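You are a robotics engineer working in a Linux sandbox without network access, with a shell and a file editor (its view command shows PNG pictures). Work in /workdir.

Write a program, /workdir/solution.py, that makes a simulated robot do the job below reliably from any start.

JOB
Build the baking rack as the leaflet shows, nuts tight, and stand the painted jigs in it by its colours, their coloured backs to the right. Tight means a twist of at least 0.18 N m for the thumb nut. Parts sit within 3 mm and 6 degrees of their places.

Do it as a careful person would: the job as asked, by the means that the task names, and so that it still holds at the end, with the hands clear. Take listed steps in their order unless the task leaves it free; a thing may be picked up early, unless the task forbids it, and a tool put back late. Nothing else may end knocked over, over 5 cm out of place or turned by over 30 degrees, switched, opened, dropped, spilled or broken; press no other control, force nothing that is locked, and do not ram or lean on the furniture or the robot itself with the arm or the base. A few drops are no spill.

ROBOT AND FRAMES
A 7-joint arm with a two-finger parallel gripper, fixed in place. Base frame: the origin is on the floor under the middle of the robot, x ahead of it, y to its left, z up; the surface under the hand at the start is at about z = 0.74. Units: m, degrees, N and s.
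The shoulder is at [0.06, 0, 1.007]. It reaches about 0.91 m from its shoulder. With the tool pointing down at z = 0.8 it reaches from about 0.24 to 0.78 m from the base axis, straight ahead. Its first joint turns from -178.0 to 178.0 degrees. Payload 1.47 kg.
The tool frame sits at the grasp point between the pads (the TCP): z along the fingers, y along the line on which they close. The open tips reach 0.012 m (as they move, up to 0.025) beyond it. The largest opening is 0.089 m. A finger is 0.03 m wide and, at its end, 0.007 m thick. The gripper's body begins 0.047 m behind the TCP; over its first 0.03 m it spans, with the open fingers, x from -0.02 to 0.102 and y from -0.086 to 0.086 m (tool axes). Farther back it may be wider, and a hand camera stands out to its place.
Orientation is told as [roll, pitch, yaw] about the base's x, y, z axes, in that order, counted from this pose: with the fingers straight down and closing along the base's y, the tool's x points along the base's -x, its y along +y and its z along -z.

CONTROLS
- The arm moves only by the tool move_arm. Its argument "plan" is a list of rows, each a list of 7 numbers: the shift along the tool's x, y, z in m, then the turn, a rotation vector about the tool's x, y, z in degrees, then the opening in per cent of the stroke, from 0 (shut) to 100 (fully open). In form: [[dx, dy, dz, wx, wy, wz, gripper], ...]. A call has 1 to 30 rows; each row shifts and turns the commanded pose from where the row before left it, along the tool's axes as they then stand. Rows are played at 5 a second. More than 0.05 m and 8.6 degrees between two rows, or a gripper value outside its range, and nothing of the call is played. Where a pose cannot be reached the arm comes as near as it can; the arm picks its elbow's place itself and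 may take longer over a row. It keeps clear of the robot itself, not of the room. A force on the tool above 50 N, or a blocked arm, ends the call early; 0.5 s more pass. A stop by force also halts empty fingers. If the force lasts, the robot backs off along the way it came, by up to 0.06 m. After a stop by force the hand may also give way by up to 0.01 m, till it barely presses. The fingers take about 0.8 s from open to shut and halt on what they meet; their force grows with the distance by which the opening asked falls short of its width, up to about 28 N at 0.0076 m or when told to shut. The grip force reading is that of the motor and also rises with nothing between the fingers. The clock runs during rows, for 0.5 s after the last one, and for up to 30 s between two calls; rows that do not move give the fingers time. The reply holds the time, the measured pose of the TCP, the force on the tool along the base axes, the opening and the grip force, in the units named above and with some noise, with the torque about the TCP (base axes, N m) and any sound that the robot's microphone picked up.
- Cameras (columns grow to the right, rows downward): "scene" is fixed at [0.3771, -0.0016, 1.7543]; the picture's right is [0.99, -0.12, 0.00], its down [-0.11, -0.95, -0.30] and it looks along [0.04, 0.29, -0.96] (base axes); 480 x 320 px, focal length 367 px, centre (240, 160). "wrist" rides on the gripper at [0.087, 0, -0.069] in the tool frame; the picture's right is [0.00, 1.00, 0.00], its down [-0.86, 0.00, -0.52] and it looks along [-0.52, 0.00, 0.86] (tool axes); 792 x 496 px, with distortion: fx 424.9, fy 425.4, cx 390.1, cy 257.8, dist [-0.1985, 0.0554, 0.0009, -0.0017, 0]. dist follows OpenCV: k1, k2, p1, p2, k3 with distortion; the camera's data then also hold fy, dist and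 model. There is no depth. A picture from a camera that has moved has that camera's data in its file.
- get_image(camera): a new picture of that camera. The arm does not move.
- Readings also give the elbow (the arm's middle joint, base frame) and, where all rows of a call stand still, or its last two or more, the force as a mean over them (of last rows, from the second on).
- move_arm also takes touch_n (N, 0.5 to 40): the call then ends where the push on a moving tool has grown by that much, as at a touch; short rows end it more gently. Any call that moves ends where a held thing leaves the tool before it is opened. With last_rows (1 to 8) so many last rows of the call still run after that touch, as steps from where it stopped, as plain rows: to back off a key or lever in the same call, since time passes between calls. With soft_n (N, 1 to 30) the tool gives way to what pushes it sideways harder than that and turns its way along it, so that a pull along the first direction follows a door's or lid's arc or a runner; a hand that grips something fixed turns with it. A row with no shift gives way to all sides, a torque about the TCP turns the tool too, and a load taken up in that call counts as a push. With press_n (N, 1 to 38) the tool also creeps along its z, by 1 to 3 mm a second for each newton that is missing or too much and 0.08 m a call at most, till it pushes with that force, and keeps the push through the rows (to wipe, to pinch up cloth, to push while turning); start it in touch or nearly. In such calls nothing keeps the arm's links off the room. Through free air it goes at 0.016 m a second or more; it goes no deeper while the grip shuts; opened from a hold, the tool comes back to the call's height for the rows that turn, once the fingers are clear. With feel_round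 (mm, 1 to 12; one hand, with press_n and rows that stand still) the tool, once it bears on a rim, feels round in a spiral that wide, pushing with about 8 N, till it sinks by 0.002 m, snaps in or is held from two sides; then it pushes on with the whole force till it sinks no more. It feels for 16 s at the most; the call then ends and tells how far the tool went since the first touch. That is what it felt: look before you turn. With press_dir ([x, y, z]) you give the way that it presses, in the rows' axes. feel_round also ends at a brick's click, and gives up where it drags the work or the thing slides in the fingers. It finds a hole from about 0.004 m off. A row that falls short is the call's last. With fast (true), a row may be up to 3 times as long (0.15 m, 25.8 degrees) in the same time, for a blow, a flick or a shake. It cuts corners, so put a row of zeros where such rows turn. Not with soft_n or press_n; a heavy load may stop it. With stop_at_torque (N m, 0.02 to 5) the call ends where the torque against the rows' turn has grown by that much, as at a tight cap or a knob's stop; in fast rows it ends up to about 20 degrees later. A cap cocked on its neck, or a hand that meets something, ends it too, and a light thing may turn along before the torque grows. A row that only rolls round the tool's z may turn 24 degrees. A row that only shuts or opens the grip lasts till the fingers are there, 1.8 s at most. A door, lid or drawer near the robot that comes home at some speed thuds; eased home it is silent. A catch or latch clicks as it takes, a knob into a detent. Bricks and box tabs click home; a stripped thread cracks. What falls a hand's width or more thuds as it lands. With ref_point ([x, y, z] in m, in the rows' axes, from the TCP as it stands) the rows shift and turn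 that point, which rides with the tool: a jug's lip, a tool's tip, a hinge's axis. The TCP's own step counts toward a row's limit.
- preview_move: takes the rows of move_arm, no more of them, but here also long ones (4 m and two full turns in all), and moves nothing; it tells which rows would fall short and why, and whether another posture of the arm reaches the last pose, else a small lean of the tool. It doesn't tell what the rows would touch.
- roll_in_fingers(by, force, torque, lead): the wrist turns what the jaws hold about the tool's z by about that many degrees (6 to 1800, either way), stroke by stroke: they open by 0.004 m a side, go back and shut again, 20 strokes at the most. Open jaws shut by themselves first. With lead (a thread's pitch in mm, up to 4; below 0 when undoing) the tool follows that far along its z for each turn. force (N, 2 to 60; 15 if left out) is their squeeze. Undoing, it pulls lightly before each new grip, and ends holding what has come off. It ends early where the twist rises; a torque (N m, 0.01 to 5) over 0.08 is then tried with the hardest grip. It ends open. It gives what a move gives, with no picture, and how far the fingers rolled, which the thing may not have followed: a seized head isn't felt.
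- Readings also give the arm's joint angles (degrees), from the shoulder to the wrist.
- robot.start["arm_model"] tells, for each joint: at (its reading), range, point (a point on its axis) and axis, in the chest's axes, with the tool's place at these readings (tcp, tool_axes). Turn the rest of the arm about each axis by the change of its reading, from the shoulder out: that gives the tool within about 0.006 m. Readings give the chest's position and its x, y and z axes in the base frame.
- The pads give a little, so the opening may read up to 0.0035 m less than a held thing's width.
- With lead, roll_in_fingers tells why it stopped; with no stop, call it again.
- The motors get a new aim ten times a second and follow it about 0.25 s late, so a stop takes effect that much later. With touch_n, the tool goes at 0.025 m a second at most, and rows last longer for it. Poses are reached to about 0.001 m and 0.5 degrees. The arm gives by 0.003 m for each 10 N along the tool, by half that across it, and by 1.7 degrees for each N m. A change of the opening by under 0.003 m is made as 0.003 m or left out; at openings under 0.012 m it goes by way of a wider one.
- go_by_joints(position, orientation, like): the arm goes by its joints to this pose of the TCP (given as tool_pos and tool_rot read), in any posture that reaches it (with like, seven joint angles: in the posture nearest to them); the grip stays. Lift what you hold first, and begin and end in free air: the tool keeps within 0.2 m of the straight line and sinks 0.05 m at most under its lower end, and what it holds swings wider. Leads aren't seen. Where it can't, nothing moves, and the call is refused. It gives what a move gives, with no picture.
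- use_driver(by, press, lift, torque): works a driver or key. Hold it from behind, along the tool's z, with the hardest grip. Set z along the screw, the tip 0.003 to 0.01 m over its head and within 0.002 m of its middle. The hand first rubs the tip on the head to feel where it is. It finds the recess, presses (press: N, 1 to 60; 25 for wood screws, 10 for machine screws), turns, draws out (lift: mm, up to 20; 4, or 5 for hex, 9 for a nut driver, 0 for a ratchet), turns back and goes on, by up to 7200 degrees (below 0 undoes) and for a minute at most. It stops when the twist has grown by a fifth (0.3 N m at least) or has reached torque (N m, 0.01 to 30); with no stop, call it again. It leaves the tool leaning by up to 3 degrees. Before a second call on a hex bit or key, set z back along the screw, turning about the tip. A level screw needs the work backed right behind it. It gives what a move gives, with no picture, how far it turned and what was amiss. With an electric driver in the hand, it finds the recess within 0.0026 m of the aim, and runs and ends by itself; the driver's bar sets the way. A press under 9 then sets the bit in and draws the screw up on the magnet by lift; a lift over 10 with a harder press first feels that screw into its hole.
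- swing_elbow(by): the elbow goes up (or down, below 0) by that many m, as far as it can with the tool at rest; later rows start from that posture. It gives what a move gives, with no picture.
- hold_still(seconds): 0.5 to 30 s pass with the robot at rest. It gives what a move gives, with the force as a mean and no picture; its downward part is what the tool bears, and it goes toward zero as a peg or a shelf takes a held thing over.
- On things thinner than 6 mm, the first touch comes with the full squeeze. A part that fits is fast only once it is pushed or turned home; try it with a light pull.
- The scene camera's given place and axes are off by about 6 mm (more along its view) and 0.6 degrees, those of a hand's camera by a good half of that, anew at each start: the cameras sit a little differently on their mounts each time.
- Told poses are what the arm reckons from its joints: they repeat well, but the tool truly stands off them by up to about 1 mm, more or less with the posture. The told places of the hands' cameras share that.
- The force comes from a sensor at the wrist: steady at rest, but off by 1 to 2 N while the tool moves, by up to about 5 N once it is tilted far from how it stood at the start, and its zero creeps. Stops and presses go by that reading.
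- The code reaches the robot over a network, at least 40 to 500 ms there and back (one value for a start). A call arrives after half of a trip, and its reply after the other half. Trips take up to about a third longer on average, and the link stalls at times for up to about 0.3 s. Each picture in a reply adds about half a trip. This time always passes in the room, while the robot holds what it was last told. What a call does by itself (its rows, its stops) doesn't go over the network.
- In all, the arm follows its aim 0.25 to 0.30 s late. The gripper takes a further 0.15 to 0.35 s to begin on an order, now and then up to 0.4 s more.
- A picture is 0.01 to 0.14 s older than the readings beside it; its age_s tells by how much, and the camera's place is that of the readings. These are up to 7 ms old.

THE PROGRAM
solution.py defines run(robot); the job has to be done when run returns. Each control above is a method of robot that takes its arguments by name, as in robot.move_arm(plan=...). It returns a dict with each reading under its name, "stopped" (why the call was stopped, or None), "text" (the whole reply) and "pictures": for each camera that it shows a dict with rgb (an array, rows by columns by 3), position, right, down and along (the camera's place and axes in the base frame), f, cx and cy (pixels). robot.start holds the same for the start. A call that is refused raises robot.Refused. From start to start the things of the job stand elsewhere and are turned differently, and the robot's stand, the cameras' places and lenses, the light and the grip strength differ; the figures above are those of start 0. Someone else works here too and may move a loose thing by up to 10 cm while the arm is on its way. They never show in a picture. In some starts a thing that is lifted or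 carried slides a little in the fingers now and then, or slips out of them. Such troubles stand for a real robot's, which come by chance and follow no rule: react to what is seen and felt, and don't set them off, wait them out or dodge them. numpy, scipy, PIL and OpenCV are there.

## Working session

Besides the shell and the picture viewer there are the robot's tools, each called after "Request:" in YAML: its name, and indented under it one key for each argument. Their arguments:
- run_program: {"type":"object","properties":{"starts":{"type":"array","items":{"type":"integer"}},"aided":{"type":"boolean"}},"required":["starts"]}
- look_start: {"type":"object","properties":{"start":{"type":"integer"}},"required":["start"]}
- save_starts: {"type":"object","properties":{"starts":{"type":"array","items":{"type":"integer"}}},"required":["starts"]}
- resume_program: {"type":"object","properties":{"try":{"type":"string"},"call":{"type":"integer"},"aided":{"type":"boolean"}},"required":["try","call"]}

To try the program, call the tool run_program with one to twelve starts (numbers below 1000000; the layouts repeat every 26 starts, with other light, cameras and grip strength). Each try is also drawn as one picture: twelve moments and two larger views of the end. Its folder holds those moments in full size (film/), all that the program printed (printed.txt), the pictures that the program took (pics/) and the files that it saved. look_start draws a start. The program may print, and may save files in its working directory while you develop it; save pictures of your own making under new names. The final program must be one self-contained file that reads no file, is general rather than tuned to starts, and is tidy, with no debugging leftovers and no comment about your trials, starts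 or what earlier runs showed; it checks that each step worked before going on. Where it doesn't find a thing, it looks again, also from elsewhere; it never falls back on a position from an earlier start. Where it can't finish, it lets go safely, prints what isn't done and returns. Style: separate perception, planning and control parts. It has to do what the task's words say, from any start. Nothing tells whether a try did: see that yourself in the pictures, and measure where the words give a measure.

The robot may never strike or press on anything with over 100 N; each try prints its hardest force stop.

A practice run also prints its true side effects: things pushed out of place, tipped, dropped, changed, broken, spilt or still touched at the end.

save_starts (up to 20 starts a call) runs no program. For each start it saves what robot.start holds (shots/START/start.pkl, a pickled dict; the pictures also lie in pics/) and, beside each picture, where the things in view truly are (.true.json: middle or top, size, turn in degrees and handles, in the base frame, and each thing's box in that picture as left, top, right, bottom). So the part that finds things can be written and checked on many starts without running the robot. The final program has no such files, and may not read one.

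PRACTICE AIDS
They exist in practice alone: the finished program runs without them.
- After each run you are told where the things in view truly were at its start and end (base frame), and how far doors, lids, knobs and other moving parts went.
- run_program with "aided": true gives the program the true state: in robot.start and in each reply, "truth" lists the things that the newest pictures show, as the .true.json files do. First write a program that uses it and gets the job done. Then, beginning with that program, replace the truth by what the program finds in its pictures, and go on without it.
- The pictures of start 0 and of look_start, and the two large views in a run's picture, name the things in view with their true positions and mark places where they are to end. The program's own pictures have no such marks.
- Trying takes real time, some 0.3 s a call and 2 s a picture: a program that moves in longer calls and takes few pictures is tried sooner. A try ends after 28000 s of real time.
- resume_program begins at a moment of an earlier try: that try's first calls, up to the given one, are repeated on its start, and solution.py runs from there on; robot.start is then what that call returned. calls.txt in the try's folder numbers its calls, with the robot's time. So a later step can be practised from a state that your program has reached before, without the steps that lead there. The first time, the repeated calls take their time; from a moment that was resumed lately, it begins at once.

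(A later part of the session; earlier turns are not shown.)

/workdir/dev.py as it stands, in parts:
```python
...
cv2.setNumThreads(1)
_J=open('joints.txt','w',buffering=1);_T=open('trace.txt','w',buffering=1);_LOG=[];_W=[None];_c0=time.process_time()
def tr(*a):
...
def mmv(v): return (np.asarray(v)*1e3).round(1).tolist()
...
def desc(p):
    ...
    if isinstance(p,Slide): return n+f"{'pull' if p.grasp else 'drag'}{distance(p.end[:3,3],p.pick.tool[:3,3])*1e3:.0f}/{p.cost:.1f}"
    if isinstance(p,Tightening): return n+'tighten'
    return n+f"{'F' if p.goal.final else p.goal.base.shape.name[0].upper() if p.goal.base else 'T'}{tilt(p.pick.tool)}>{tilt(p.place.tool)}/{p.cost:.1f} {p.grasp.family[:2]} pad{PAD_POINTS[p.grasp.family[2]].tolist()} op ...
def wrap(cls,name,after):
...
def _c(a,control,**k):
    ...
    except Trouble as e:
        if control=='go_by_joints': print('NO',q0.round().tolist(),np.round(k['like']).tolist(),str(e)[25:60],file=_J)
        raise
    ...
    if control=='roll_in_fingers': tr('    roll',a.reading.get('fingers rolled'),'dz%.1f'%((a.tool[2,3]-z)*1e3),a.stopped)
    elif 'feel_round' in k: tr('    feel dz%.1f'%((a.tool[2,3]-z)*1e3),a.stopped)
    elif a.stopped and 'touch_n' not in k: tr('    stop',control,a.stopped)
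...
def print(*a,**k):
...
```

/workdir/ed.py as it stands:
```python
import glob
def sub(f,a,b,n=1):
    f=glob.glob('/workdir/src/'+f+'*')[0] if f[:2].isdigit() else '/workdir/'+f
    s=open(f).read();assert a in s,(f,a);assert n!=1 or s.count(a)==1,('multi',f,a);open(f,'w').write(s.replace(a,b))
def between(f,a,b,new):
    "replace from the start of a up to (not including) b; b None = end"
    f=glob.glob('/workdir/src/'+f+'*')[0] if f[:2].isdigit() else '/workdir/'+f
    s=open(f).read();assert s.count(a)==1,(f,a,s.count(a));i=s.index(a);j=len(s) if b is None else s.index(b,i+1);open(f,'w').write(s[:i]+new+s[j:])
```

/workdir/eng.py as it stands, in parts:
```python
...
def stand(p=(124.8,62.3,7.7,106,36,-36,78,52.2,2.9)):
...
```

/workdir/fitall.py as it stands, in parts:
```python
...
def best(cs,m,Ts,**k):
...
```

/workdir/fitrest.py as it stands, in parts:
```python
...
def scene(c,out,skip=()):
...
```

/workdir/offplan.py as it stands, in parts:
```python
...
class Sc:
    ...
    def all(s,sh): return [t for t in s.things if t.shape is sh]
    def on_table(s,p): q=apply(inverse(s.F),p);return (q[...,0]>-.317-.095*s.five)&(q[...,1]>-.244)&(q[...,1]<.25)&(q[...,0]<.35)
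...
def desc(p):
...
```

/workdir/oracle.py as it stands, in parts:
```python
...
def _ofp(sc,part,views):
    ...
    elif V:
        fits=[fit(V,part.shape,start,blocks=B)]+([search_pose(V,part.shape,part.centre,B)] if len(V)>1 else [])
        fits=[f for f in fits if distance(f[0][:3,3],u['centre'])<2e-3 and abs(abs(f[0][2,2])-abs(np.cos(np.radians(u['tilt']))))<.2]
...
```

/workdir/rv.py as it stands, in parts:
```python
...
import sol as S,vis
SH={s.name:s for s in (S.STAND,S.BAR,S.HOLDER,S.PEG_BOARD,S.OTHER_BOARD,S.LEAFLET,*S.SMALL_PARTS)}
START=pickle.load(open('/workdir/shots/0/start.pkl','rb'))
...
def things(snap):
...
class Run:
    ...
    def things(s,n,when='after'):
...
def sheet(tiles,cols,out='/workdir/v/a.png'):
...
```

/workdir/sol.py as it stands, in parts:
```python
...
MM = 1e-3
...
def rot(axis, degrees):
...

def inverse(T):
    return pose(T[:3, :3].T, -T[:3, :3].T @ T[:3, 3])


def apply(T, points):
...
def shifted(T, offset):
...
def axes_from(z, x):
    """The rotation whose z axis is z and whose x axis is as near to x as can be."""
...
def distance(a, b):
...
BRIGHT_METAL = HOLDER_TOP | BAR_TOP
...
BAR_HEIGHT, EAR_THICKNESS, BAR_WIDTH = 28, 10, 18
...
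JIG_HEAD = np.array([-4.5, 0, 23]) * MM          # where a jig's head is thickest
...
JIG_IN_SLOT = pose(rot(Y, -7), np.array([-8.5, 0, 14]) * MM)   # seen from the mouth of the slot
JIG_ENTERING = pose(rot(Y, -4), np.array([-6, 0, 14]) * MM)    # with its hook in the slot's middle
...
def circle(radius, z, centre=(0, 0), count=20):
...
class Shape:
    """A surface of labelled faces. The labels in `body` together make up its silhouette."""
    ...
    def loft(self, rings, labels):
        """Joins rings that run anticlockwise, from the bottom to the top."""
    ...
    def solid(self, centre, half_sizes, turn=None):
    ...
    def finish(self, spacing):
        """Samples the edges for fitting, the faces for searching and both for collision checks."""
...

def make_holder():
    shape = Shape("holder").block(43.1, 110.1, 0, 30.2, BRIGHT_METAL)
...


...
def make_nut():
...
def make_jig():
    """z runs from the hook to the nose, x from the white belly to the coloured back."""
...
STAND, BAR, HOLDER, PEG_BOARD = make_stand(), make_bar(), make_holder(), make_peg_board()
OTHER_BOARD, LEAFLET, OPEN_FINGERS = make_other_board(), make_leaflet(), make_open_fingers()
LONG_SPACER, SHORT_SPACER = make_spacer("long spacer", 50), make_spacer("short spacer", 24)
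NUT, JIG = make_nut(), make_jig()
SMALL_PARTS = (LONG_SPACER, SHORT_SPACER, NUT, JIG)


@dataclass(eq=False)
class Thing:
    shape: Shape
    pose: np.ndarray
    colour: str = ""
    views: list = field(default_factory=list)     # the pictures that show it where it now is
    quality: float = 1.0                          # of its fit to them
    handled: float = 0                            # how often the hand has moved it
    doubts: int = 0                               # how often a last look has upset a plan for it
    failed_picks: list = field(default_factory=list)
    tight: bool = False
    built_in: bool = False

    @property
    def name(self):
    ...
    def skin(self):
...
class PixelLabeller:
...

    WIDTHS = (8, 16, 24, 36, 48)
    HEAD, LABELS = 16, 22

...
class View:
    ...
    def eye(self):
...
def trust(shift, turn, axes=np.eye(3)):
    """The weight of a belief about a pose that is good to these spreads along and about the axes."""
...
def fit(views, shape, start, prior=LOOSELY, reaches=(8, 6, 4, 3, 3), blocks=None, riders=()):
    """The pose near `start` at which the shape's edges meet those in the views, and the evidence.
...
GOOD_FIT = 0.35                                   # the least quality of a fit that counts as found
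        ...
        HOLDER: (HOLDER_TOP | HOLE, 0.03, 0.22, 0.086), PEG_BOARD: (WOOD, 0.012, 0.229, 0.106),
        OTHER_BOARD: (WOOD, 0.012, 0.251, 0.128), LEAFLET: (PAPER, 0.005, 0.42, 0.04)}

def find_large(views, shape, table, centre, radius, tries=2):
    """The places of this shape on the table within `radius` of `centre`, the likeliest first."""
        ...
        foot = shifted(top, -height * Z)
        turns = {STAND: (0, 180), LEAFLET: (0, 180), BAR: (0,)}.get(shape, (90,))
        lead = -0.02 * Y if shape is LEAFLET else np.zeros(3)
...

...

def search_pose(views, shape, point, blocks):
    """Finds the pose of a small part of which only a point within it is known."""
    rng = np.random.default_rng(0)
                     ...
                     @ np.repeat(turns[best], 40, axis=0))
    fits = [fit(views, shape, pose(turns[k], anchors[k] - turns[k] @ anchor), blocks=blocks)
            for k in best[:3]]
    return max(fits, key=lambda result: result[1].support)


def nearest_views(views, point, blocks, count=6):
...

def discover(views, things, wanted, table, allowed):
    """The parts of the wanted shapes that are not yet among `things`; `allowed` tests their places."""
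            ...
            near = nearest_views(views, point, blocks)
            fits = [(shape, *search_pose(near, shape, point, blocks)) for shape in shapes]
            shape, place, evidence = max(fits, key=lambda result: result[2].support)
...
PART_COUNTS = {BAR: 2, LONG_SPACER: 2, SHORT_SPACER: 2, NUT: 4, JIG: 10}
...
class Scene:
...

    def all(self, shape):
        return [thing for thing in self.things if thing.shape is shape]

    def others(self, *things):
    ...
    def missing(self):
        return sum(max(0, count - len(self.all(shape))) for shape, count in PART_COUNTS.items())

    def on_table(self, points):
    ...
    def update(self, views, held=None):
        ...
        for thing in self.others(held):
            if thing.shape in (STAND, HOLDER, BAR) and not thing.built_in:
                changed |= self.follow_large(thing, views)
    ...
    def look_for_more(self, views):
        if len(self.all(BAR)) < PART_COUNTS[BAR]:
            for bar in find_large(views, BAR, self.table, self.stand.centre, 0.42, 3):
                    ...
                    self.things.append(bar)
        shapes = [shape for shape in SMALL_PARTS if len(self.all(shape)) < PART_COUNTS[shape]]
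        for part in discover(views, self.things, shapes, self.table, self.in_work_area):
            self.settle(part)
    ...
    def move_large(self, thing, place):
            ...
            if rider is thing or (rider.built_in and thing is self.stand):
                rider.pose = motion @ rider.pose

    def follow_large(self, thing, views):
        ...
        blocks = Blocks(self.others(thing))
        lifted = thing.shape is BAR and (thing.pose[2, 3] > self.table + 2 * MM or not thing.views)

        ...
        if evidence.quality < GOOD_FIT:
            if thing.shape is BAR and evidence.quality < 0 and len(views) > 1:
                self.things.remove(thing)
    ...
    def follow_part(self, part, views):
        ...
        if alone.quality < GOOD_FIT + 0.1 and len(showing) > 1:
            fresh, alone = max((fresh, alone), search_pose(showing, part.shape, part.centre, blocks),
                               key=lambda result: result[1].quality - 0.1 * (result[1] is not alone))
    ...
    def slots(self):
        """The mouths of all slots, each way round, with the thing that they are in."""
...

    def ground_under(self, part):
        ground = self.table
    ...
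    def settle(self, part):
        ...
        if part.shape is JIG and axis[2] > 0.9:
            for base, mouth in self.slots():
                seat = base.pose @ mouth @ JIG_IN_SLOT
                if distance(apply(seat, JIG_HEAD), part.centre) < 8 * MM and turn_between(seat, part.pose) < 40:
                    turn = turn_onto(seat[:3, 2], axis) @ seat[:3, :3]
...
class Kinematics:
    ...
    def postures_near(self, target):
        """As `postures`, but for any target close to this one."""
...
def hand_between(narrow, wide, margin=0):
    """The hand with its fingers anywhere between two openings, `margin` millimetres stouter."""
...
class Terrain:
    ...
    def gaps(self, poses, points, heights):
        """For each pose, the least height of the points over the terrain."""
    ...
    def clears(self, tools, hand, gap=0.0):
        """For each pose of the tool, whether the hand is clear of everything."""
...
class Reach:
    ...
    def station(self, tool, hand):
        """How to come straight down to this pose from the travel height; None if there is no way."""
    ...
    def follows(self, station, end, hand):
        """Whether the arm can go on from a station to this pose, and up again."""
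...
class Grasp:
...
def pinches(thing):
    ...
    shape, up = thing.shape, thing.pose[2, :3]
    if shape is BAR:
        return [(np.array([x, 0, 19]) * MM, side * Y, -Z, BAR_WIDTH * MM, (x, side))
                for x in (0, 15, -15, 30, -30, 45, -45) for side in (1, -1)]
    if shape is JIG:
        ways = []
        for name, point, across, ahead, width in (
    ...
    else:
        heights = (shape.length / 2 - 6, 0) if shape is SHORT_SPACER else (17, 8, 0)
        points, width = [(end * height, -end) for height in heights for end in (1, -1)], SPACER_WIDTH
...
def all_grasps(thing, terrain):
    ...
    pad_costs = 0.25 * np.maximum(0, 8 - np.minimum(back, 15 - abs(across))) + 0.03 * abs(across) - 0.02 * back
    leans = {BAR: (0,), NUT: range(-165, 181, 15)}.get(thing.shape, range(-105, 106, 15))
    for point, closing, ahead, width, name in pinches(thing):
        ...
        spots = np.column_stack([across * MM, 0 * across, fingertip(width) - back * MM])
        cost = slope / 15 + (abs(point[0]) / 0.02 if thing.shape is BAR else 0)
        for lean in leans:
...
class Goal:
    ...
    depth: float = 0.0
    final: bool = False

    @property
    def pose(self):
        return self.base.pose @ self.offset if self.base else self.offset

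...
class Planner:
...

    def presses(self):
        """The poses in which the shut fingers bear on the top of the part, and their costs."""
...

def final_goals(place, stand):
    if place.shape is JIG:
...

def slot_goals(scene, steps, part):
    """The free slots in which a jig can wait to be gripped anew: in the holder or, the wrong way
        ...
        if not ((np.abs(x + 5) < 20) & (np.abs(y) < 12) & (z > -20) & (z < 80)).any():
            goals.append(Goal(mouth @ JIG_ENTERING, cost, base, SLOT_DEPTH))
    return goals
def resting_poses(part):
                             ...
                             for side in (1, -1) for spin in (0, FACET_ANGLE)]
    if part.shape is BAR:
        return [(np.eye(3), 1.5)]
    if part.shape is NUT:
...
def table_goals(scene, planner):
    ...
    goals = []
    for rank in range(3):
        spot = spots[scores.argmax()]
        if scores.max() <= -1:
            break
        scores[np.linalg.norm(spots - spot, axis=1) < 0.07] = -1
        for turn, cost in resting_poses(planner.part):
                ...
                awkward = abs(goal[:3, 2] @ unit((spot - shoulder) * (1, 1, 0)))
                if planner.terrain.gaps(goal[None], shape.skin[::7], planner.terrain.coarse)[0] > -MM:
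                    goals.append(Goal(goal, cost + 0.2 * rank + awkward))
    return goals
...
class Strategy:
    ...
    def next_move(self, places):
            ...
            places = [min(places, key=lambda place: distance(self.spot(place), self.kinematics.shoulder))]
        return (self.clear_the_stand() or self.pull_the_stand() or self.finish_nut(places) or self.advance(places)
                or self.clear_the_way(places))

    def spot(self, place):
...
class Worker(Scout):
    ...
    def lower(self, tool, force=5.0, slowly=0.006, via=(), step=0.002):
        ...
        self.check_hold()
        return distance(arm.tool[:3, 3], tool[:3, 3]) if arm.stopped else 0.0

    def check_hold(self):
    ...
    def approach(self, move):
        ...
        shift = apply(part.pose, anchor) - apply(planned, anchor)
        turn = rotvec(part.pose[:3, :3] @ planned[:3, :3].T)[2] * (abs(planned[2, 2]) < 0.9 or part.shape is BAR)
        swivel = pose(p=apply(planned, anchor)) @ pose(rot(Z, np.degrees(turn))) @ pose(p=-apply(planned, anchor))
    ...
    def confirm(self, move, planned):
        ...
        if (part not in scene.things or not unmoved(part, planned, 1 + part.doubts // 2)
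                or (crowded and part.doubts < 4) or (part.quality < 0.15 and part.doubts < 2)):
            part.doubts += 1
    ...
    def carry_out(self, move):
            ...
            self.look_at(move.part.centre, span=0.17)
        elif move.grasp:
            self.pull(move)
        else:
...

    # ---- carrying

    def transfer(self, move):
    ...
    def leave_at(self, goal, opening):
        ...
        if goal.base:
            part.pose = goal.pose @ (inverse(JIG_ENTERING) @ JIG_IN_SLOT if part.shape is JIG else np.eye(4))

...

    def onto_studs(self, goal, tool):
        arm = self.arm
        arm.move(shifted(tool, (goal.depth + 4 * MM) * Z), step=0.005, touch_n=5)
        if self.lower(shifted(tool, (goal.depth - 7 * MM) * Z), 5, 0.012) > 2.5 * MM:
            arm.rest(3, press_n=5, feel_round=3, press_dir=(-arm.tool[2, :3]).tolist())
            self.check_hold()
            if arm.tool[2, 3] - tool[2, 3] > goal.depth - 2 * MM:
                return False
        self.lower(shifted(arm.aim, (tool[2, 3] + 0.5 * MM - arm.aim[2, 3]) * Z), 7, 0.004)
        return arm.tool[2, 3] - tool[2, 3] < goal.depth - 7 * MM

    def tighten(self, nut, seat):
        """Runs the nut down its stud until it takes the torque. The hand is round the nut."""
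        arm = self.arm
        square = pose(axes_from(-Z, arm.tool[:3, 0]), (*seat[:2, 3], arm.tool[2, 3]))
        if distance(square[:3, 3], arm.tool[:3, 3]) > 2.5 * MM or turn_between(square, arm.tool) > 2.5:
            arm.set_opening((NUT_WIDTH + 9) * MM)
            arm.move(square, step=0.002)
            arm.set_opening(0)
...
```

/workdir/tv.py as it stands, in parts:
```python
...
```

```bash
cd /workdir; python - <<'E'
from ed import *
sub('30','WIDTHS = (8, 16, 24, 36, 48)','WIDTHS = (8, 16, 32, 48, 64)')
# A
sub('10','''def inverse(T):''','''def rigid(T):
    """The pose with its axes made exactly square again."""
    return pose(axes_from(T[:3, 2], T[:3, 0]), T[:3, 3])


def inverse(T):''')
sub('45','rider.pose = motion @ rider.pose','rider.pose = rigid(motion @ rider.pose)')
# B
sub('70','''        return distance(arm.tool[:3, 3], tool[:3, 3]) if arm.stopped else 0.0
''','''        short = distance(arm.tool[:3, 3], tool[:3, 3])
        return short if arm.stopped or short > 2.5 * MM else 0.0
''')
between('70','    def onto_studs','    def tighten','''    def onto_studs(self, goal, tool):
        """Lowers a spacer or a bar over its studs, and feels round wherever it hangs."""
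        arm = self.arm
        down = {"press_n": 5, "press_dir": (-tool[2, :3]).tolist()}
        arm.move(shifted(tool, (goal.depth + 4 * MM) * Z), step=0.005, touch_n=5)
        for height in (goal.depth - 7 * MM, min(goal.depth - 7 * MM, 0.5 * MM)):
            if self.lower(shifted(arm.aim, (tool[2, 3] + height - arm.aim[2, 3]) * Z), 5, 0.012) > 2.5 * MM:
                arm.rest(3, **down)
                if arm.tool[2, 3] - tool[2, 3] > max(height + MM, 3 * MM):
                    arm.rest(3, feel_round=3, **down)
                self.check_hold()
            if arm.tool[2, 3] - tool[2, 3] > goal.depth - 2 * MM:
                return False
            if arm.tool[2, 3] - tool[2, 3] < 2 * MM:
                break
        return True

''')
# E
sub('55','''    final: bool = False

    @property
    def pose(self):''','''    final: bool = False
    settling: np.ndarray = field(default_factory=pose)    # how the part moves on once it is let go

    @property
    def pose(self):''')
sub('55',"heights = (shape.length / 2 - 6, 0) if shape is SHORT_SPACER else (17, 8, 0)","heights = (8.5, 6, 0) if shape is SHORT_SPACER else (17, 8, 0)")
between('57','def final_goals','def slot_goals','''def into_slot(mouth, cost, base, final=False):
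    return Goal(mouth @ JIG_ENTERING, cost, base, SLOT_DEPTH, final, inverse(JIG_ENTERING) @ JIG_IN_SLOT)


def final_goals(place, stand):
    """The poses in which a part can be left at its place. A spacer slides the last way by itself."""
    if place.shape is JIG:
        return [into_slot(place.pose @ inverse(JIG_IN_SLOT), 0, stand, final=True)]
    if place.shape in (BAR, NUT):
        return [Goal(offset, 0, stand, place.depth, final=True)
                for offset in turned_about(place.pose, 180 if place.shape is BAR else 15)]
    seats = turned_about(place.pose) + turned_about(place.pose @ pose(rot(X, 180)))
    return [Goal(shifted(seat, fall * Z), 70 * fall, stand, place.depth - fall, True, pose(p=-fall * seat[2, :3]))
            for fall in (0, 0.01, 0.02) for seat in seats]


''')
sub('57','goals.append(Goal(mouth @ JIG_ENTERING, cost, base, SLOT_DEPTH))','goals.append(into_slot(mouth, cost, base))')
sub('70','part.pose = goal.pose @ (inverse(JIG_ENTERING) @ JIG_IN_SLOT if part.shape is JIG else np.eye(4))','part.pose = goal.pose @ goal.settling')
sub('70','(part.quality < 0.15 and part.doubts < 2)','(part.quality < 0.15 and part.doubts < 2 and not part.built_in)')
# standing-jig hunches
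sub('40','def search_pose(views, shape, point, blocks):\n    """Finds the pose of a small part of which only a point within it is known."""',
 'def search_pose(views, shape, point, blocks, seats):\n    """Finds the pose of a small part of which only a point within it is known.\n\n    `seats` are the poses in which jigs stand in slots."""')
sub('40','''    fits = [fit(views, shape, pose(turns[k], anchors[k] - turns[k] @ anchor), blocks=blocks)
            for k in best[:3]]
''','''    fits = [fit(views, shape, pose(turns[k], anchors[k] - turns[k] @ anchor), blocks=blocks)
            for k in best[:3]]
    fits += [fit(views, shape, seat, trust(2 * MM, 5), blocks=blocks) for seat in seats
             if shape is JIG and distance(apply(seat, JIG_HEAD), point) < 0.018]
''')
sub('40','def discover(views, things, wanted, table, allowed):','def discover(views, things, wanted, table, allowed, seats):')
sub('40','search_pose(near, shape, point, blocks))','search_pose(near, shape, point, blocks, seats))')
sub('45','self.table, self.in_work_area):','self.table, self.in_work_area, self.seats()):')
sub('45','search_pose(showing, part.shape, part.centre, blocks),','search_pose(showing, part.shape, part.centre, blocks, self.seats()),')
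sub('45','''    def ground_under''','''    def seats(self):
        return [base.pose @ mouth @ JIG_IN_SLOT for base, mouth in self.slots()]

    def ground_under''')
sub('45','''            for base, mouth in self.slots():
                seat = base.pose @ mouth @ JIG_IN_SLOT
''','''            for seat in self.seats():
''')
sub('oracle.py','search_pose(V,part.shape,part.centre,B)','search_pose(V,part.shape,part.centre,B,sc.seats())')
sub('dev.py','''    if control=='go_by_joints': print('OK\'''','''    print('%.1f'%a.reading['t'],control,len(k.get('plan',())),{x:y for x,y in k.items() if x in('touch_n','press_n','feel_round','soft_n')},mmv(np.sum(k['plan'],0)[:3]) if 'plan' in k else '',mmv(a.tool[:3,3]),a.force.round(1).tolist(),'w%.1f'%(a.width*1e3),(a.stopped or '')[:60],'|',a.reading['text'].split('t:')[0][:150].replace('\\n',' ') if not a.stopped else '',file=_C)
    if control=='go_by_joints': print('OK\'''')
sub('dev.py',"_J=open(","_C=open('moves.txt','w',buffering=1);_J=open(")
E
cat tpose.py; cat train4.log; cat lab.log
```

```text
from scipy.optimize import least_squares
def tpose(u,start,pri):
    "pose of a jig that agrees with truth entry u, near start (pri = weight matrix); gives pose, cost"
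    W=np.linalg.cholesky(pri).T
    def f(x):
        T=stepped(start,x);fl=np.hypot(*T[:2,0])
        return np.concatenate([(T[:3,3]-u['centre'])/4e-4,[fl*((heading(T[:3,0])-u['yaw']+180)%360-180)/.5,(angle_between(T[:3,2],Z)-u['tilt'])/.5],W@x])
    r=least_squares(f,np.r_[u['centre']-start[:3,3],1e-3,1e-3,1e-3],x_scale=[1e-3]*3+[.02]*3,max_nfev=25);return stepped(start,r.x),2*r.cost
def jig_options(u,old):
    "poses of a loose jig that agree with the truth"
    Y0=flat_pose(*u['centre'],u['yaw']);S=[shifted(old,u['centre']-old[:3,3])] if old is not None else []
    if u['tilt']<35: S+=[Y0@pose(rot(Y,-max(u['tilt'],1)))]+([Y0@pose(rot(a,u['tilt'])) for a in(X,-X,Y)] if abs(u['tilt']-7)>2 else [])
    else: S+=[Y0@pose(rot(X,s*u['tilt'])@rot(Z,-s*r)) for s in(1,-1) for r in ((1.5,) if u['centre'][2]<.7465 else (1.5,35,-35))]
    out=[tpose(u,T,trust(.01,4)) for T in S];return [T for T,c in out if c<25]
def held_pose(u,tool,hold):
    opts=[hold]+([on_facet(hold,facet_of(hold)),on_facet(hold,-facet_of(hold))] if by_the_edges(hold) else [])
    opts=opts[1:] or opts;pri=trust((.004,.001,.005),(2,12,2),tool[:3,:3])
    R=[tpose(u,tool@inverse(h)@np.eye(4),pri) for h in opts];return min(((T,c+3*k) for k,(T,c) in enumerate(R)),key=lambda r:r[1])
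20_64 152 106 104
20_54 200 140 140
20_58 379 140 70
20_67 235 140 137
```

```bash
cd /workdir; python - <<'E'
import glob,re
for d in sorted(glob.glob('runs/018*')+glob.glob('runs/020*')):
    n=0;out=[];tg=0
    for l in open(d+'/trace.txt'):
        if ' grip w' in l: n+=1;tg=int(l.split()[0])
        if 'slipped' in l and '!!' in l: out.append(f"#{n} +{int(l.split()[0])-tg}s {l.split()[3]} {l.split('the')[1].split('slip')[0].strip()}")
    print(d[5:],n,out)
E
```

```text
018_start26 10 ['#9 +4s transfer nut']
018_start27 28 ['#4 +4s transfer short spacer']
018_start29 26 []
018_start30 23 []
018_start40 12 []
018_start41 22 []
020_start54 27 []
020_start58 26 []
020_start59 9 ['#9 +4s transfer bar']
020_start60 26 ['#11 +2s transfer nut', '#22 +4s transfer pink jig']
020_start63 47 ['#7 +2s transfer bar', '#29 +2s transfer bronze jig', '#34 +2s transfer bronze jig', '#44 +2s transfer bronze jig']
020_start64 15 []
020_start67 28 []
020_start72 32 ['#2 +3s transfer long spacer', '#25 +4s transfer bronze jig', '#27 +29s lower bronze jig']
020_start74 7 ['#1 +1s transfer blue jig']
020_start76 31 []
```

```bash
cd /workdir; python - <<'E'
import train as T,pickle,os
if not os.path.exists('net4.pkl'): pickle.dump(T.widen(pickle.load(open('net3.pkl','rb'))),open('netA.pkl','wb'))
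else: os.system('cp net4.pkl netA.pkl')
open('NET','w').write('netA.pkl')
E
python build.py; python - <<'E'
from sol import *
for back in (13,9):
  for play in (4.5,9):
    h=hand_between(.010,.010+play*MM)
    hold=pose(np.column_stack([np.cross(Y,-Z),Y,-Z]),(0.108,.023,.009+.025-back*MM+.004))
    for a in (60,66,72,78):
        T=pose(rot(X,a))@hold
        print(back,play,a,[round(apply(T,p)[:,2].min()*1e3,1) for p in (h.corners,h.fingers,h.rest)])
E
python tv.py 20_59 575 720 | cut -c1-200; python - <<'E'
import rv
R=rv.Run('20_59');print([(n,int(e['t'])) for n,e in enumerate(R.log) if 585<e['t']<720])
E
```

```text
13 4.5 60 [np.float64(7.1), np.float64(7.1), np.float64(1.2)]
13 4.5 66 [np.float64(5.8), np.float64(5.8), np.float64(-5.2)]
13 4.5 72 [np.float64(2.0), np.float64(2.0), np.float64(-11.4)]
13 4.5 78 [np.float64(-1.8), np.float64(-1.8), np.float64(-17.6)]
13 9 60 [np.float64(5.1), np.float64(5.1), np.float64(-0.8)]
13 9 66 [np.float64(3.7), np.float64(3.7), np.float64(-7.2)]
13 9 72 [np.float64(-0.1), np.float64(-0.1), np.float64(-13.6)]
13 9 78 [np.float64(-4.0), np.float64(-4.0), np.float64(-19.8)]
9 4.5 60 [np.float64(9.1), np.float64(9.1), np.float64(3.2)]
9 4.5 66 [np.float64(7.4), np.float64(7.4), np.float64(-3.5)]
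9 4.5 72 [np.float64(3.3), np.float64(3.3), np.float64(-10.2)]
9 4.5 78 [np.float64(-0.9), np.float64(-0.9), np.float64(-16.8)]
9 9 60 [np.float64(7.1), np.float64(7.1), np.float64(1.2)]
9 9 66 [np.float64(5.4), np.float64(5.4), np.float64(-5.6)]
9 9 72 [np.float64(1.1), np.float64(1.1), np.float64(-12.3)]
9 9 78 [np.float64(-3.1), np.float64(-3.1), np.float64(-19.0)]
579 PLAN 1 rear bar :: bar@[9.2,-197.7,0] up1.00 q1.00 F1>1/0.1 ((0,-1),0) pad[0,12] open9
597 grip w18.0 f28
601 stop move_arm stopped in row 5: the held thing left the tool; the commanded pose is now the measured one
601 !! transfer Trouble the bar slipped out of the fingers
601 PRINT the bar slipped out of the fingers
612 see [76,78] -bar
659 SEARCH lost 1
659 PLAN 1 rear bar :: None
659 PRINT no move was found for: rear bar
704 SEARCH lost 1
704 PLAN 1 rear bar :: None
704 PRINT no move was found for: rear bar
[(75, 591), (76, 605), (77, 608), (78, 612), (79, 617), (80, 620), (81, 623), (82, 626), (83, 631), (84, 634), (85, 638), (86, 642), (87, 646), (88, 650), (89, 654), (90, 659), (91, 663), (92, 668), (93, 671), (94, 674), (95, 677), (96, 681), (97, 684), (98, 689), (99, 692), (100, 696), (101, 700), (102, 704), (103, 707), (104, 710), (105, 714), (106, 718)]
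```

```bash
cd /workdir; python rv.py 20_59 76 78 -l -n; cat train4.log
```

```text
(no output)
```

View /workdir/v/a.png

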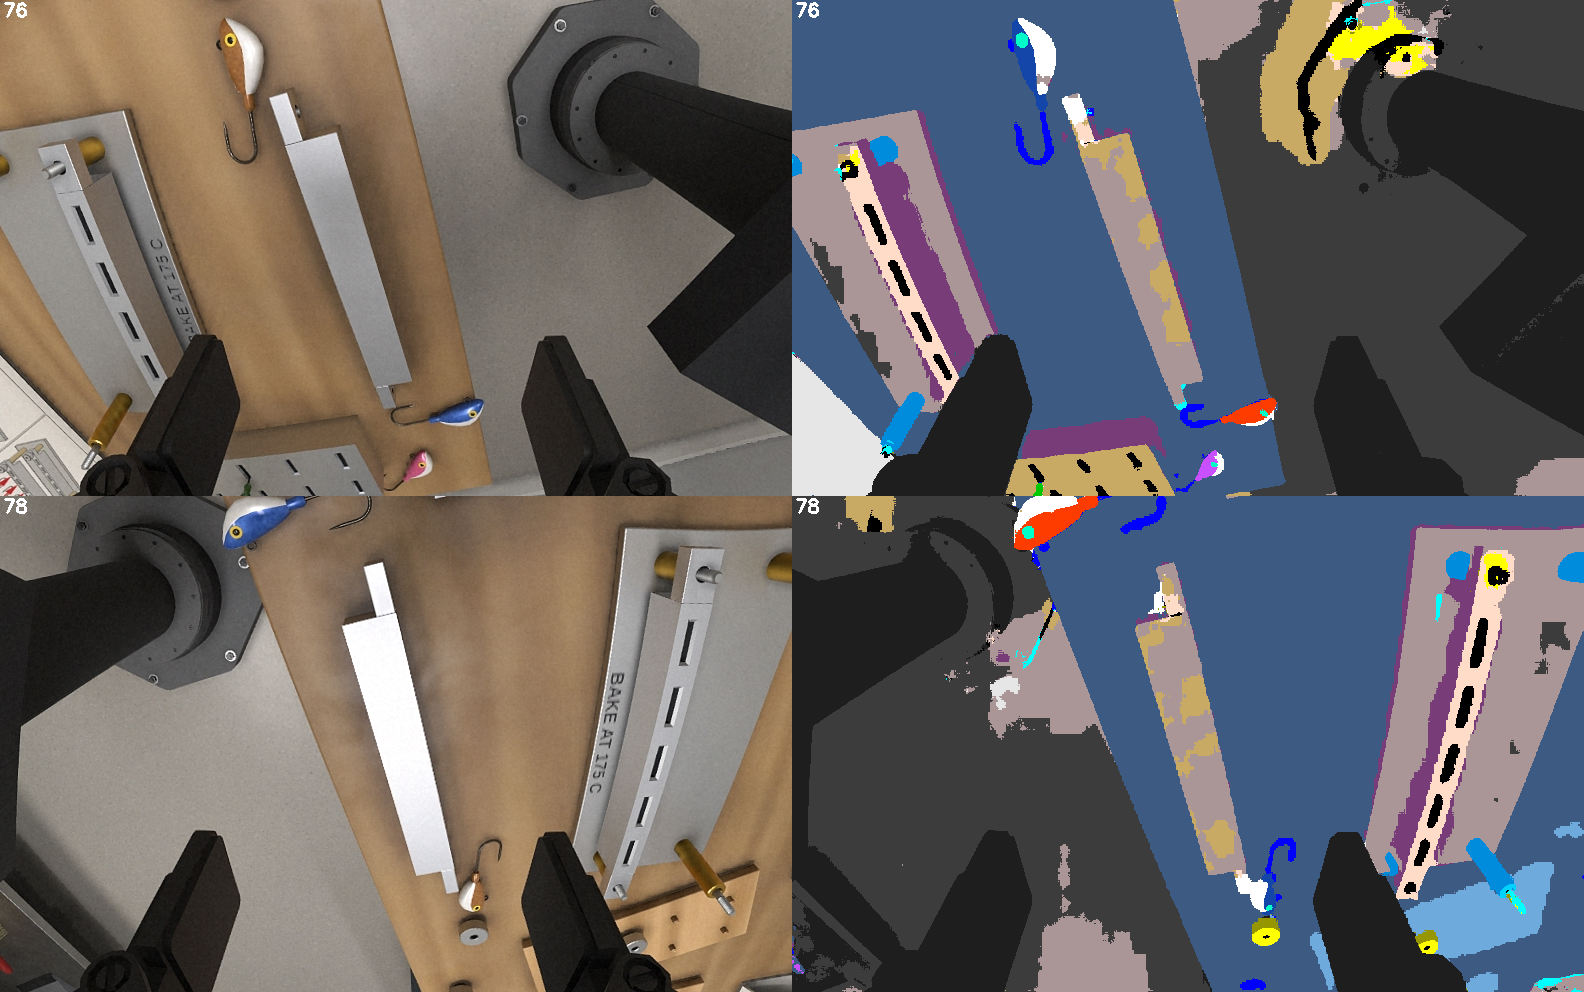

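```bash
cd /workdir; python - <<'E'
from ed import *
sub('20','''def make_holder():''','''def make_fallen_bar():
    """A bar that lies on its side, with its top toward y."""
    half = np.array([(92.5, -14), (92.5, 4), (118, 4), (118, 14)])
    rim = np.vstack([half, half[::-1] * (-1, 1)])
    rings = [np.insert(ring, 2, z, axis=1) for ring, z in ((rim, 0), (rim, 18.2), (0 * rim + (0, 9), 18.2))]
    return Shape("fallen bar").solid((0, 0, 9), (92.5, 14, 9)).loft(rings, [0, BRIGHT_METAL | PLATE]).finish(3)


def make_holder():''')
sub('20','''NUT, JIG = make_nut(), make_jig()
''','''NUT, JIG, FALLEN_BAR = make_nut(), make_jig(), make_fallen_bar()
BARS = (BAR, FALLEN_BAR)
''')
sub('40','''LEAFLET: (PAPER, 0.005, 0.42, 0.04)}''','''LEAFLET: (PAPER, 0.005, 0.42, 0.04),
        FALLEN_BAR: (BRIGHT_METAL | PLATE, 0.018, 0.19, 0.028)}''')
sub('40','turns = {STAND: (0, 180), LEAFLET: (0, 180), BAR: (0,)}.get(shape, (90,))','turns = (0, 180) if shape in (STAND, LEAFLET, FALLEN_BAR) else (0,) if shape is BAR else (90,)')
sub('45','''    def all(self, shape):
        return [thing for thing in self.things if thing.shape is shape]
''','''    def all(self, *shapes):
        return [thing for thing in self.things if thing.shape in shapes]
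''')
sub('45','''        return sum(max(0, count - len(self.all(shape))) for shape, count in PART_COUNTS.items())
''','''        return (sum(max(0, count - len(self.all(shape))) for shape, count in PART_COUNTS.items())
                - len(self.all(FALLEN_BAR)))
''')
sub('45','if thing.shape in (STAND, HOLDER, BAR) and not thing.built_in:','if thing.shape in (STAND, HOLDER, *BARS) and not thing.built_in:')
between('45','        if len(self.all(BAR)) < PART_COUNTS[BAR]:','        shapes = [shape for','''        for shape in BARS:
            if len(self.all(*BARS)) < PART_COUNTS[BAR]:
                for bar in find_large(views, shape, self.table, self.stand.centre, 0.42, 4):
                    if bar.quality > GOOD_FIT and all(distance(bar.centre, other.centre) > 0.015
                                                      for other in self.all(*BARS)):
                        self.things.append(bar)
''')
sub('45','lifted = thing.shape is BAR and','lifted = thing.shape in BARS and')
sub('45','if thing.shape is BAR and evidence.quality < 0 and','if thing.shape in BARS and evidence.quality < 0 and')
between('55','    if shape is BAR:\n        return [(np.array([x, 0, 19])','    if shape is JIG:\n        ways','''    if shape in BARS:
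        height, width = (19, BAR_WIDTH) if shape is BAR else (12, BAR_HEIGHT)
        return [(np.array([x, 0, height]) * MM, side * Y, -Z, width * MM, (x, side))
                for x in (0, 15, -15, 30, -30, 45, -45) for side in (1, -1)]
''')
sub('55','leans = {BAR: (0,), NUT: range(-165, 181, 15)}.get(thing.shape, range(-105, 106, 15))','leans = (0,) if thing.shape in BARS else range(-165, 181, 15) if thing.shape is NUT else range(-105, 106, 15)')
sub('55','if thing.shape is BAR else 0)','if thing.shape in BARS else 0)')
sub('55','''@dataclass
class Tightening:''','''@dataclass
class Roll:
    """The hand takes a fallen bar by an ear and rolls it over its lower edge until it tips upright."""
    part: Thing
    grasp: Grasp
    pick: Station
    way: list                 # the tool's poses
    cost: float

    ANGLE, LIFT = 70, 0.014


@dataclass
class Tightening:''')
sub('55','''    def presses(self):''','''    def roll(self, place):
        """The best roll of a fallen bar that lies at this place; None if there is no room for one."""
        edge, width = place @ pose(p=-BAR_HEIGHT / 2 * MM * Y), EAR_THICKNESS * MM
        landing = edge @ pose(p=-BAR_WIDTH / 2 * MM * Y)
        if place[2, 2] < 0.98 or self.terrain.gaps(landing[None], BAR.skin[::7], self.terrain.coarse)[0] < -2 * MM:
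            return None
        hand, rolls = hand_between(width, width + 9 * MM), []
        for end, side in itertools.product((1, -1), repeat=2):
            hold = pose(axes_from(-Z, side * X), np.array([end * 111, 9, 30]) * MM)
            way = [shifted(edge @ pose(rot(X, share * Roll.ANGLE)) @ inverse(edge) @ place @ hold,
                           share ** 2 * Roll.LIFT * Z) for share in np.linspace(0, 1, 8)]
            way_back = way[-1] @ pose(p=-0.03 * Z)
            if self.terrain.clears(np.array([*way, way_back]), hand).all():
                pick = self.reach.station(way[0], hand)
                if pick and self.reach.follows(pick, way_back, hand):
                    pick.opening = width + 9 * MM
                    cost = pick.cost + self.tried(way[0]) + min(self.reach.kinematics.postures_near(way_back),
                                                                default=(9,), key=lambda option: option[0])[0]
                    rolls.append(Roll(self.part, Grasp(hold, width), pick, way, cost))
        return min(rolls, key=lambda roll: roll.cost, default=None)

    def presses(self):''')
sub('57','''    if part.shape is BAR:
        return [(np.eye(3), 1.5)]''','''    if part.shape in BARS:
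        return [(np.eye(3), 1.5)]''')
sub('57','''    for rank in range(3):
''','''    for rank in range(12 if shape in BARS else 3):
''')
sub('57','axis=1) < 0.07] = -1','axis=1) < (0.04 if shape in BARS else 0.07)] = -1')
sub('57','''                if planner.terrain.gaps(goal[None], shape.skin[::7], planner.terrain.coarse)[0] > -MM:
''','''                if (planner.terrain.gaps(goal[None], shape.skin[::7], planner.terrain.coarse)[0] > -MM
                        and scene.on_table(apply(goal, 0.7 * shape.skin[::70])).all()):
''')
sub('57','''        return (self.clear_the_stand() or self.pull_the_stand() or self.finish_nut(places) or self.advance(places)
                or self.clear_the_way(places))
''','''        return (self.stand_bar_up() or self.clear_the_stand() or self.pull_the_stand() or self.finish_nut(places)
                or self.advance(places) or self.clear_the_way(places))

    def stand_bar_up(self):
        """A roll of a bar that has fallen on its side, or else a move to where there is room for that."""
        for bar in self.scene.all(FALLEN_BAR):
            planner = self.planner(bar)
            roll = planner.roll(bar.pose)
            if roll and roll.cost < 6:
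                return roll
            goals = [replace(goal, cost=other.cost) for goal in table_goals(self.scene, planner)
                     if (other := planner.roll(goal.pose))]
            return planner.transfer(goals, True, roll.cost - 1 if roll else self.TOO_DEAR) or roll
        return None
''')
sub('70','if part.shape is BAR\n              else angle','if part.shape in BARS\n              else angle')
sub('70','(abs(planned[2, 2]) < 0.9 or part.shape is BAR)','(abs(planned[2, 2]) < 0.9 or part.shape in BARS)')
sub('70','''        elif move.grasp:
            self.pull(move)''','''        elif isinstance(move, Roll):
            self.roll(move)
        elif move.grasp:
            self.pull(move)''')
sub('70','''    # ---- carrying
''','''    def roll(self, move):
        arm, bar = self.arm, move.part
        self.grip(move)
        correction = arm.tool @ inverse(move.way[0])
        arm.move(*[correction @ tool for tool in move.way[1:]], touch_n=15)
        self.lower(shifted(arm.aim, -Roll.LIFT * Z), 3, Roll.LIFT)
        arm.set_opening(move.pick.opening)
        arm.move(arm.aim @ pose(p=-0.03 * Z), step=0.008)
        self.rise()
        self.scene.things.remove(bar)
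        self.look_at(bar.centre, 3, 0.27)

    # ---- carrying
''')
sub('dev.py',"    if isinstance(p,Tightening): return n+'tighten'","    if isinstance(p,Tightening): return n+'tighten'\n    if isinstance(p,Roll): return n+'roll/%.1f'%p.cost")
sub('rv.py','S.LEAFLET,*S.SMALL_PARTS','S.LEAFLET,S.FALLEN_BAR,*S.SMALL_PARTS')
E
python build.py; cat offplan.py | head -40
```

```text
import os;os.environ['OPENBLAS_NUM_THREADS']='1'
from sol import *
import pickle,time,sys
SH={'stand':STAND,'bar':BAR,'holder':HOLDER,'board':PEG_BOARD,'board2':OTHER_BOARD,'leaflet':LEAFLET,'short':SHORT_SPACER,'long':LONG_SPACER,'nut':NUT}
def load(i,f='/workdir/fit2.pkl'):
    A=pickle.load(open(f,'rb'))[i or 100]
    th=[Thing(SH.get(k,JIG),T.copy(),'' if k in SH else k) for k,T,sc in A if not(k=='nut' and sc<.45)]
    L=[t for t in th if t.shape is LEAFLET][0];th.append(Thing(LEAFLET,L.pose@pose(p=(.62,0,0))))
    for t in th:
        if t.shape in SMALL_PARTS:
            if t.shape is not JIG and abs(t.pose[2,2])>.995: t.pose[:3,:3]=turn_onto(t.pose[:3,2],Z*np.sign(t.pose[2,2]))@t.pose[:3,:3]
            low=t.skin[:,2].min()-.74
            if low<.002: t.pose[2,3]-=low
    return th,Kinematics(pickle.load(open(f'/workdir/shots/{i}/start.pkl','rb')))
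class Sc:
    table=.74
    def __init__(s,th,i): s.things=th;s.five=i==5;s.stand=s.all(STAND)[0];s.F=s.all(LEAFLET)[0].pose@pose(p=(.014-.095*(i==5),-.1243,0))
    def all(s,sh): return [t for t in s.things if t.shape is sh]
    def on_table(s,p): q=apply(inverse(s.F),p);return (q[...,0]>-.317-.095*s.five)&(q[...,1]>-.244)&(q[...,1]<.25)&(q[...,0]<.35)
    def others(s,*t): return [x for x in s.things if x not in t]
    def in_work_area(s,p): return apply(inverse(s.F),p)[...,0]<.345
    slots=Scene.slots
tilt=lambda T:round(np.degrees(np.arccos(-T[2,2]*.9999)))
def desc(p):
    if isinstance(p,Slide): return f"{'pull' if p.grasp else 'drag'}{distance(p.end[:3,3],p.pick.tool[:3,3])*1e3:.0f},{turn_between(p.end,p.pick.tool):.0f}/{p.cost:.1f}"
    return f"{'F' if p.goal.final else p.goal.base.shape.name[0].upper() if p.goal.base else 'T'}{tilt(p.pick.tool)}>{tilt(p.place.tool)}/{p.cost:.1f}"
def swung(st,part,shift):
    "crude physics of a drag: the tail gives way"
    ter=st.planner(part).terrain;sk=thinned(part.skin,2*MM);c=part.centre;g=ter.height_at(c);a=0
    M=lambda s,a:pose(rot(Z,a),c+s*shift)@pose(p=-c)
    for s in np.linspace(0,1,int(np.linalg.norm(shift)/.002)+2):
        a=min((a,a+4,a-4),key=lambda b:(ter.height_at(apply(M(s,b),sk))>np.maximum(sk[:,2],g)+MM).sum()+1.5*(b!=a))
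    return M(1,a)
if __name__=='__main__':
  for i in map(int,sys.argv[1:]):
    th,kin=load(i);sc=Sc(th,i);steps=leaflet_steps();st=Strategy(kin,sc,steps);t0=time.time();out=[];q=kin.home
    for step in steps:
        todo=list(step);log=[];n=0
        while todo:
            n+=1
```

```bash
cd /workdir; python - <<'E'
from ed import *
sub('offplan.py','def all(s,sh): return [t for t in s.things if t.shape is sh]','def all(s,*sh): return [t for t in s.things if t.shape in sh]')
sub('offplan.py',"def desc(p):\n","def desc(p):\n    if p is None: return 'None'\n    if isinstance(p,Roll): return f'roll/{p.cost:.1f}'\n")
E
cat > /tmp/fb.py <<'E'
import sys;sys.path.insert(0,'/workdir')
from offplan import *
for i in map(int,sys.argv[1:]):
    th,kin=load(i);sc=Sc(th,i);steps=leaflet_steps();st=Strategy(kin,sc,steps);out=[]
    for t,p in zip(sorted(sc.all(LONG_SPACER,SHORT_SPACER),key=lambda t:-t.shape.length),steps[0]): t.pose=sc.stand.pose@p.pose;t.built_in=True
    b=sc.all(BAR)[i%2];P=b.pose;b.shape=FALLEN_BAR;t0=time.process_time()
    for turn in(0,180):
        b.pose=P@pose(rot(Z,turn));m=st.stand_bar_up();out.append(desc(m))
        if isinstance(m,Transfer): b.pose=m.goal.pose;out[-1]+=' then '+desc(st.stand_bar_up())
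    print(i,out,round(time.process_time()-t0))
E
python /tmp/fb.py 0 1 2 3 4 5 6 7 8 9 10 11 12 13; cat train4.log lab.log
```

```text
0 ['T1>1/1.4 then roll/0.7', 'T1>1/1.5 then roll/0.7'] 1
1 ['None', 'None'] 0
2 ['None', 'None'] 1
3 ['T1>1/4.1 then roll/0.7', 'T1>1/4.3 then roll/0.7'] 1
4 ['None', 'None'] 2
5 ['None', 'None'] 0
6 ['None', 'None'] 1
7 ['None', 'None'] 0
8 ['T1>1/0.8 then roll/0.8', 'T1>1/1.0 then roll/0.8'] 2
9 ['None', 'None'] 0
10 ['None', 'None'] 1
11 ['None', 'None'] 0
12 ['None', 'None'] 1
13 ['T1>1/2.6 then roll/2.7', 'T1>1/2.9 then roll/2.7'] 1
129830
1257 0.0 0.7305 4.95
20_64 152 106 104
20_54 200 140 140
20_58 379 140 70
20_67 235 140 137
20_59 127 109 61
```

```bash
cd /workdir; cat > /tmp/fb2.py <<'E'
import sys;sys.path.insert(0,'/workdir')
from offplan import *
import collections
ims=[]
for i in map(int,sys.argv[1:]):
    th,kin=load(i);sc=Sc(th,i);steps=leaflet_steps();st=Strategy(kin,sc,steps);out=[]
    for t,p in zip(sorted(sc.all(LONG_SPACER,SHORT_SPACER),key=lambda t:-t.shape.length),steps[0]): t.pose=sc.stand.pose@p.pose;t.built_in=True
    b=sc.all(BAR)[i%2];P=b.pose;b.shape=FALLEN_BAR;pl=st.planner(b);G=table_goals(sc,pl);C=collections.Counter()
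    for g in G:
        place=g.pose;edge=place@pose(p=-.014*Y);landing=edge@pose(p=-.009*Y)
        if pl.terrain.gaps(landing[None],BAR.skin[::7],pl.terrain.coarse)[0]<-2*MM: C['land']+=1;continue
        C['roll' if pl.roll(place) else 'hand']+=1
    print(i,len(G),dict(C))
    im=np.zeros((560,760,3),'u1');I=inverse(sc.F)
    def dr(p,c):
        q=apply(I,p)*1e3;u=(q[:,0]+380).astype(int);v=(280-q[:,1]).astype(int);ok=(u>=0)&(u<760)&(v>=0)&(v<560);im[v[ok],u[ok]]=c
    for t in th: dr(t.skin,(255,255,255))
    for g in G: dr(apply(g.pose,FALLEN_BAR.points),(0,255,0))
    dr(kin.shoulder+circle(20,0)*MM,(0,0,255));ims.append(im)
import rv;rv.sheet(ims,2)
E
python /tmp/fb2.py 1 2 7 10
```

```text
1 8 {'land': 7, 'hand': 1}
2 30 {'land': 8, 'hand': 22}
7 14 {'hand': 9, 'land': 5}
10 24 {'land': 10, 'hand': 14}
```

View /workdir/v/a.png

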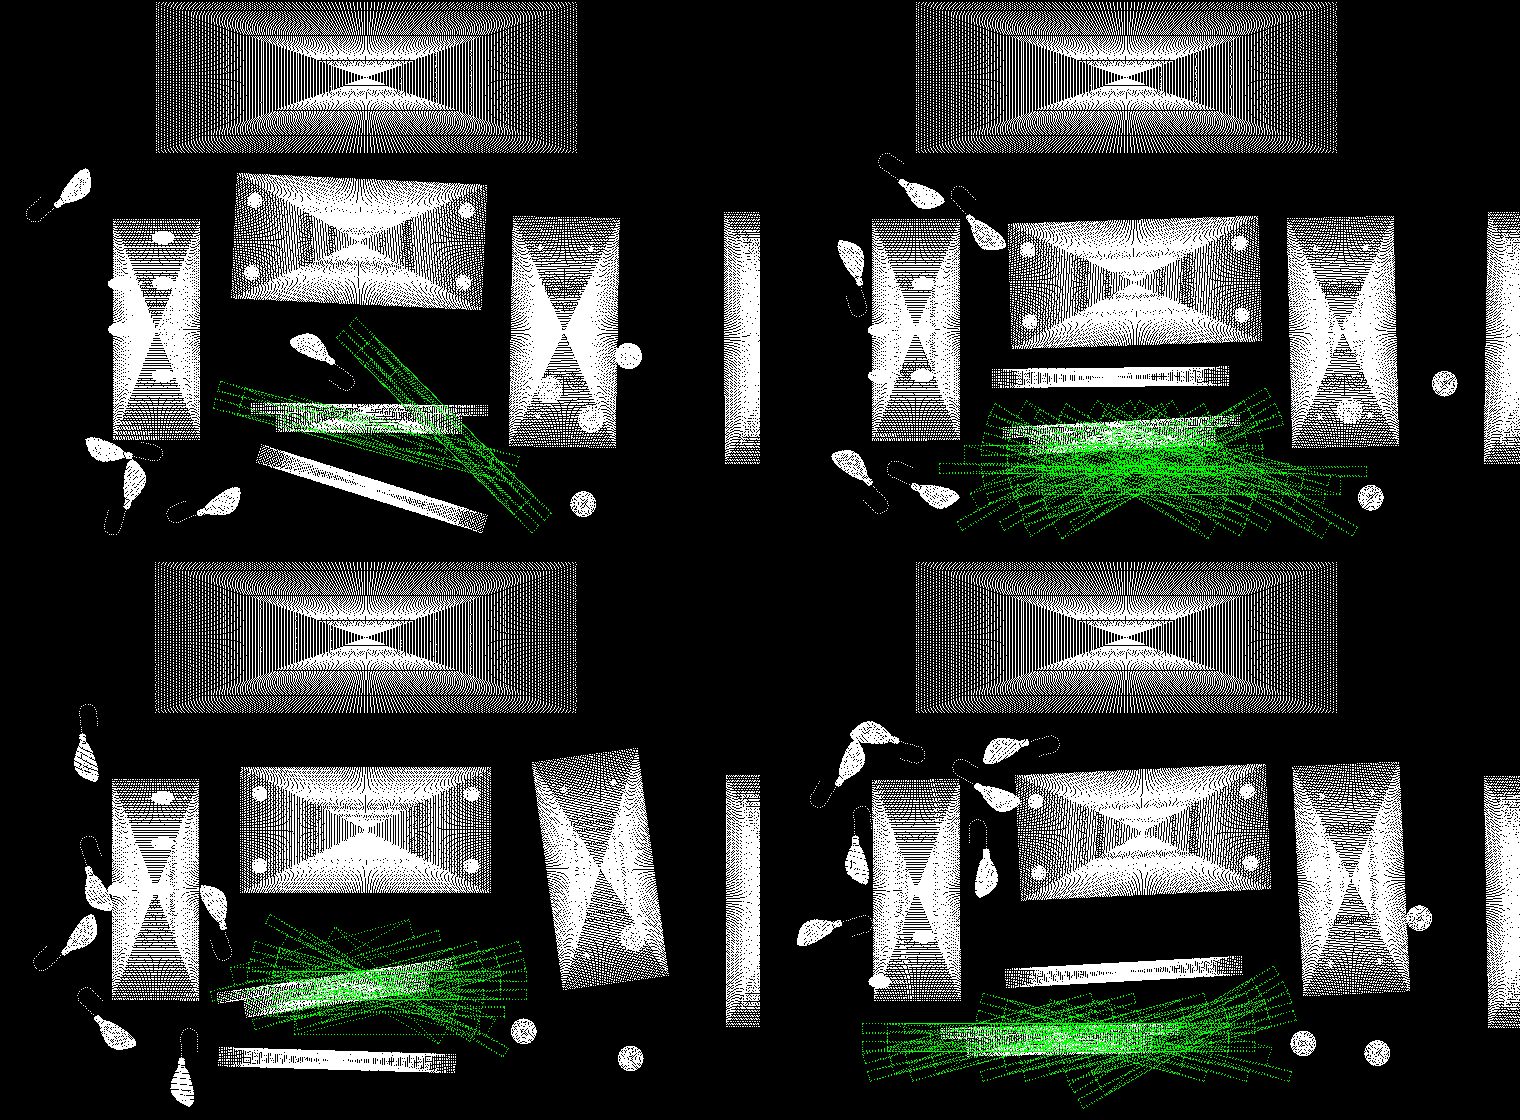

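```bash
cd /workdir; python - <<'E'
from ed import *
sub('57','range(12 if shape in BARS else 3)','range(120 if shape in BARS else 3)')
sub('57','(0.04 if shape in BARS else 0.07)','(0.018 if shape in BARS else 0.07)')
sub('57','Goal(goal, cost + 0.2 * rank + awkward)','Goal(goal, cost + 0.2 * min(rank, 5) + awkward)')
sub('57','''        return (self.stand_bar_up() or self.clear_the_stand() or self.pull_the_stand() or self.finish_nut(places)
                or self.advance(places) or self.clear_the_way(places))''','''        return (self.clear_the_stand() or self.pull_the_stand() or self.finish_nut(places) or self.advance(places)
                or self.stand_bar_up() or self.clear_the_way(places))''')
s=open('/tmp/fb.py').read()
s=s.replace("b=sc.all(BAR)[i%2];","b=sc.all(BAR)[i%2];o=sc.all(BAR)[1-i%2];o.pose=sc.stand.pose@min(steps[1],key=lambda p:distance(st.spot(p),kin.shoulder)).pose;o.built_in=True;").replace('for turn in(0,180)','for turn in(180*(i//2%2),)')
open('/tmp/fb.py','w').write(s)
E
python build.py; python /tmp/fb.py 0 1 2 3 4 5 6 7 8 9 10 11 12 13
```

```text
0 ['T1>1/1.4 then roll/0.7'] 5
1 ['T1>1/1.3 then roll/0.7'] 5
2 ['T1>1/1.7 then roll/1.1'] 5
3 ['T1>1/2.1 then roll/0.7'] 4
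4 ['T1>1/0.5 then roll/0.4'] 16
5 ['T1>1/0.5 then roll/0.5'] 14
6 ['T1>1/0.4 then roll/0.3'] 10
7 ['T1>1/0.3 then roll/0.3'] 9
8 ['T1>1/0.4 then roll/0.5'] 10
9 ['T1>1/0.4 then roll/0.5'] 11
10 ['T1>1/0.6 then roll/0.5'] 10
11 ['T1>1/0.3 then roll/0.3'] 8
12 ['T1>1/1.2 then roll/0.9'] 5
13 ['T1>1/0.8 then roll/0.6'] 6
```

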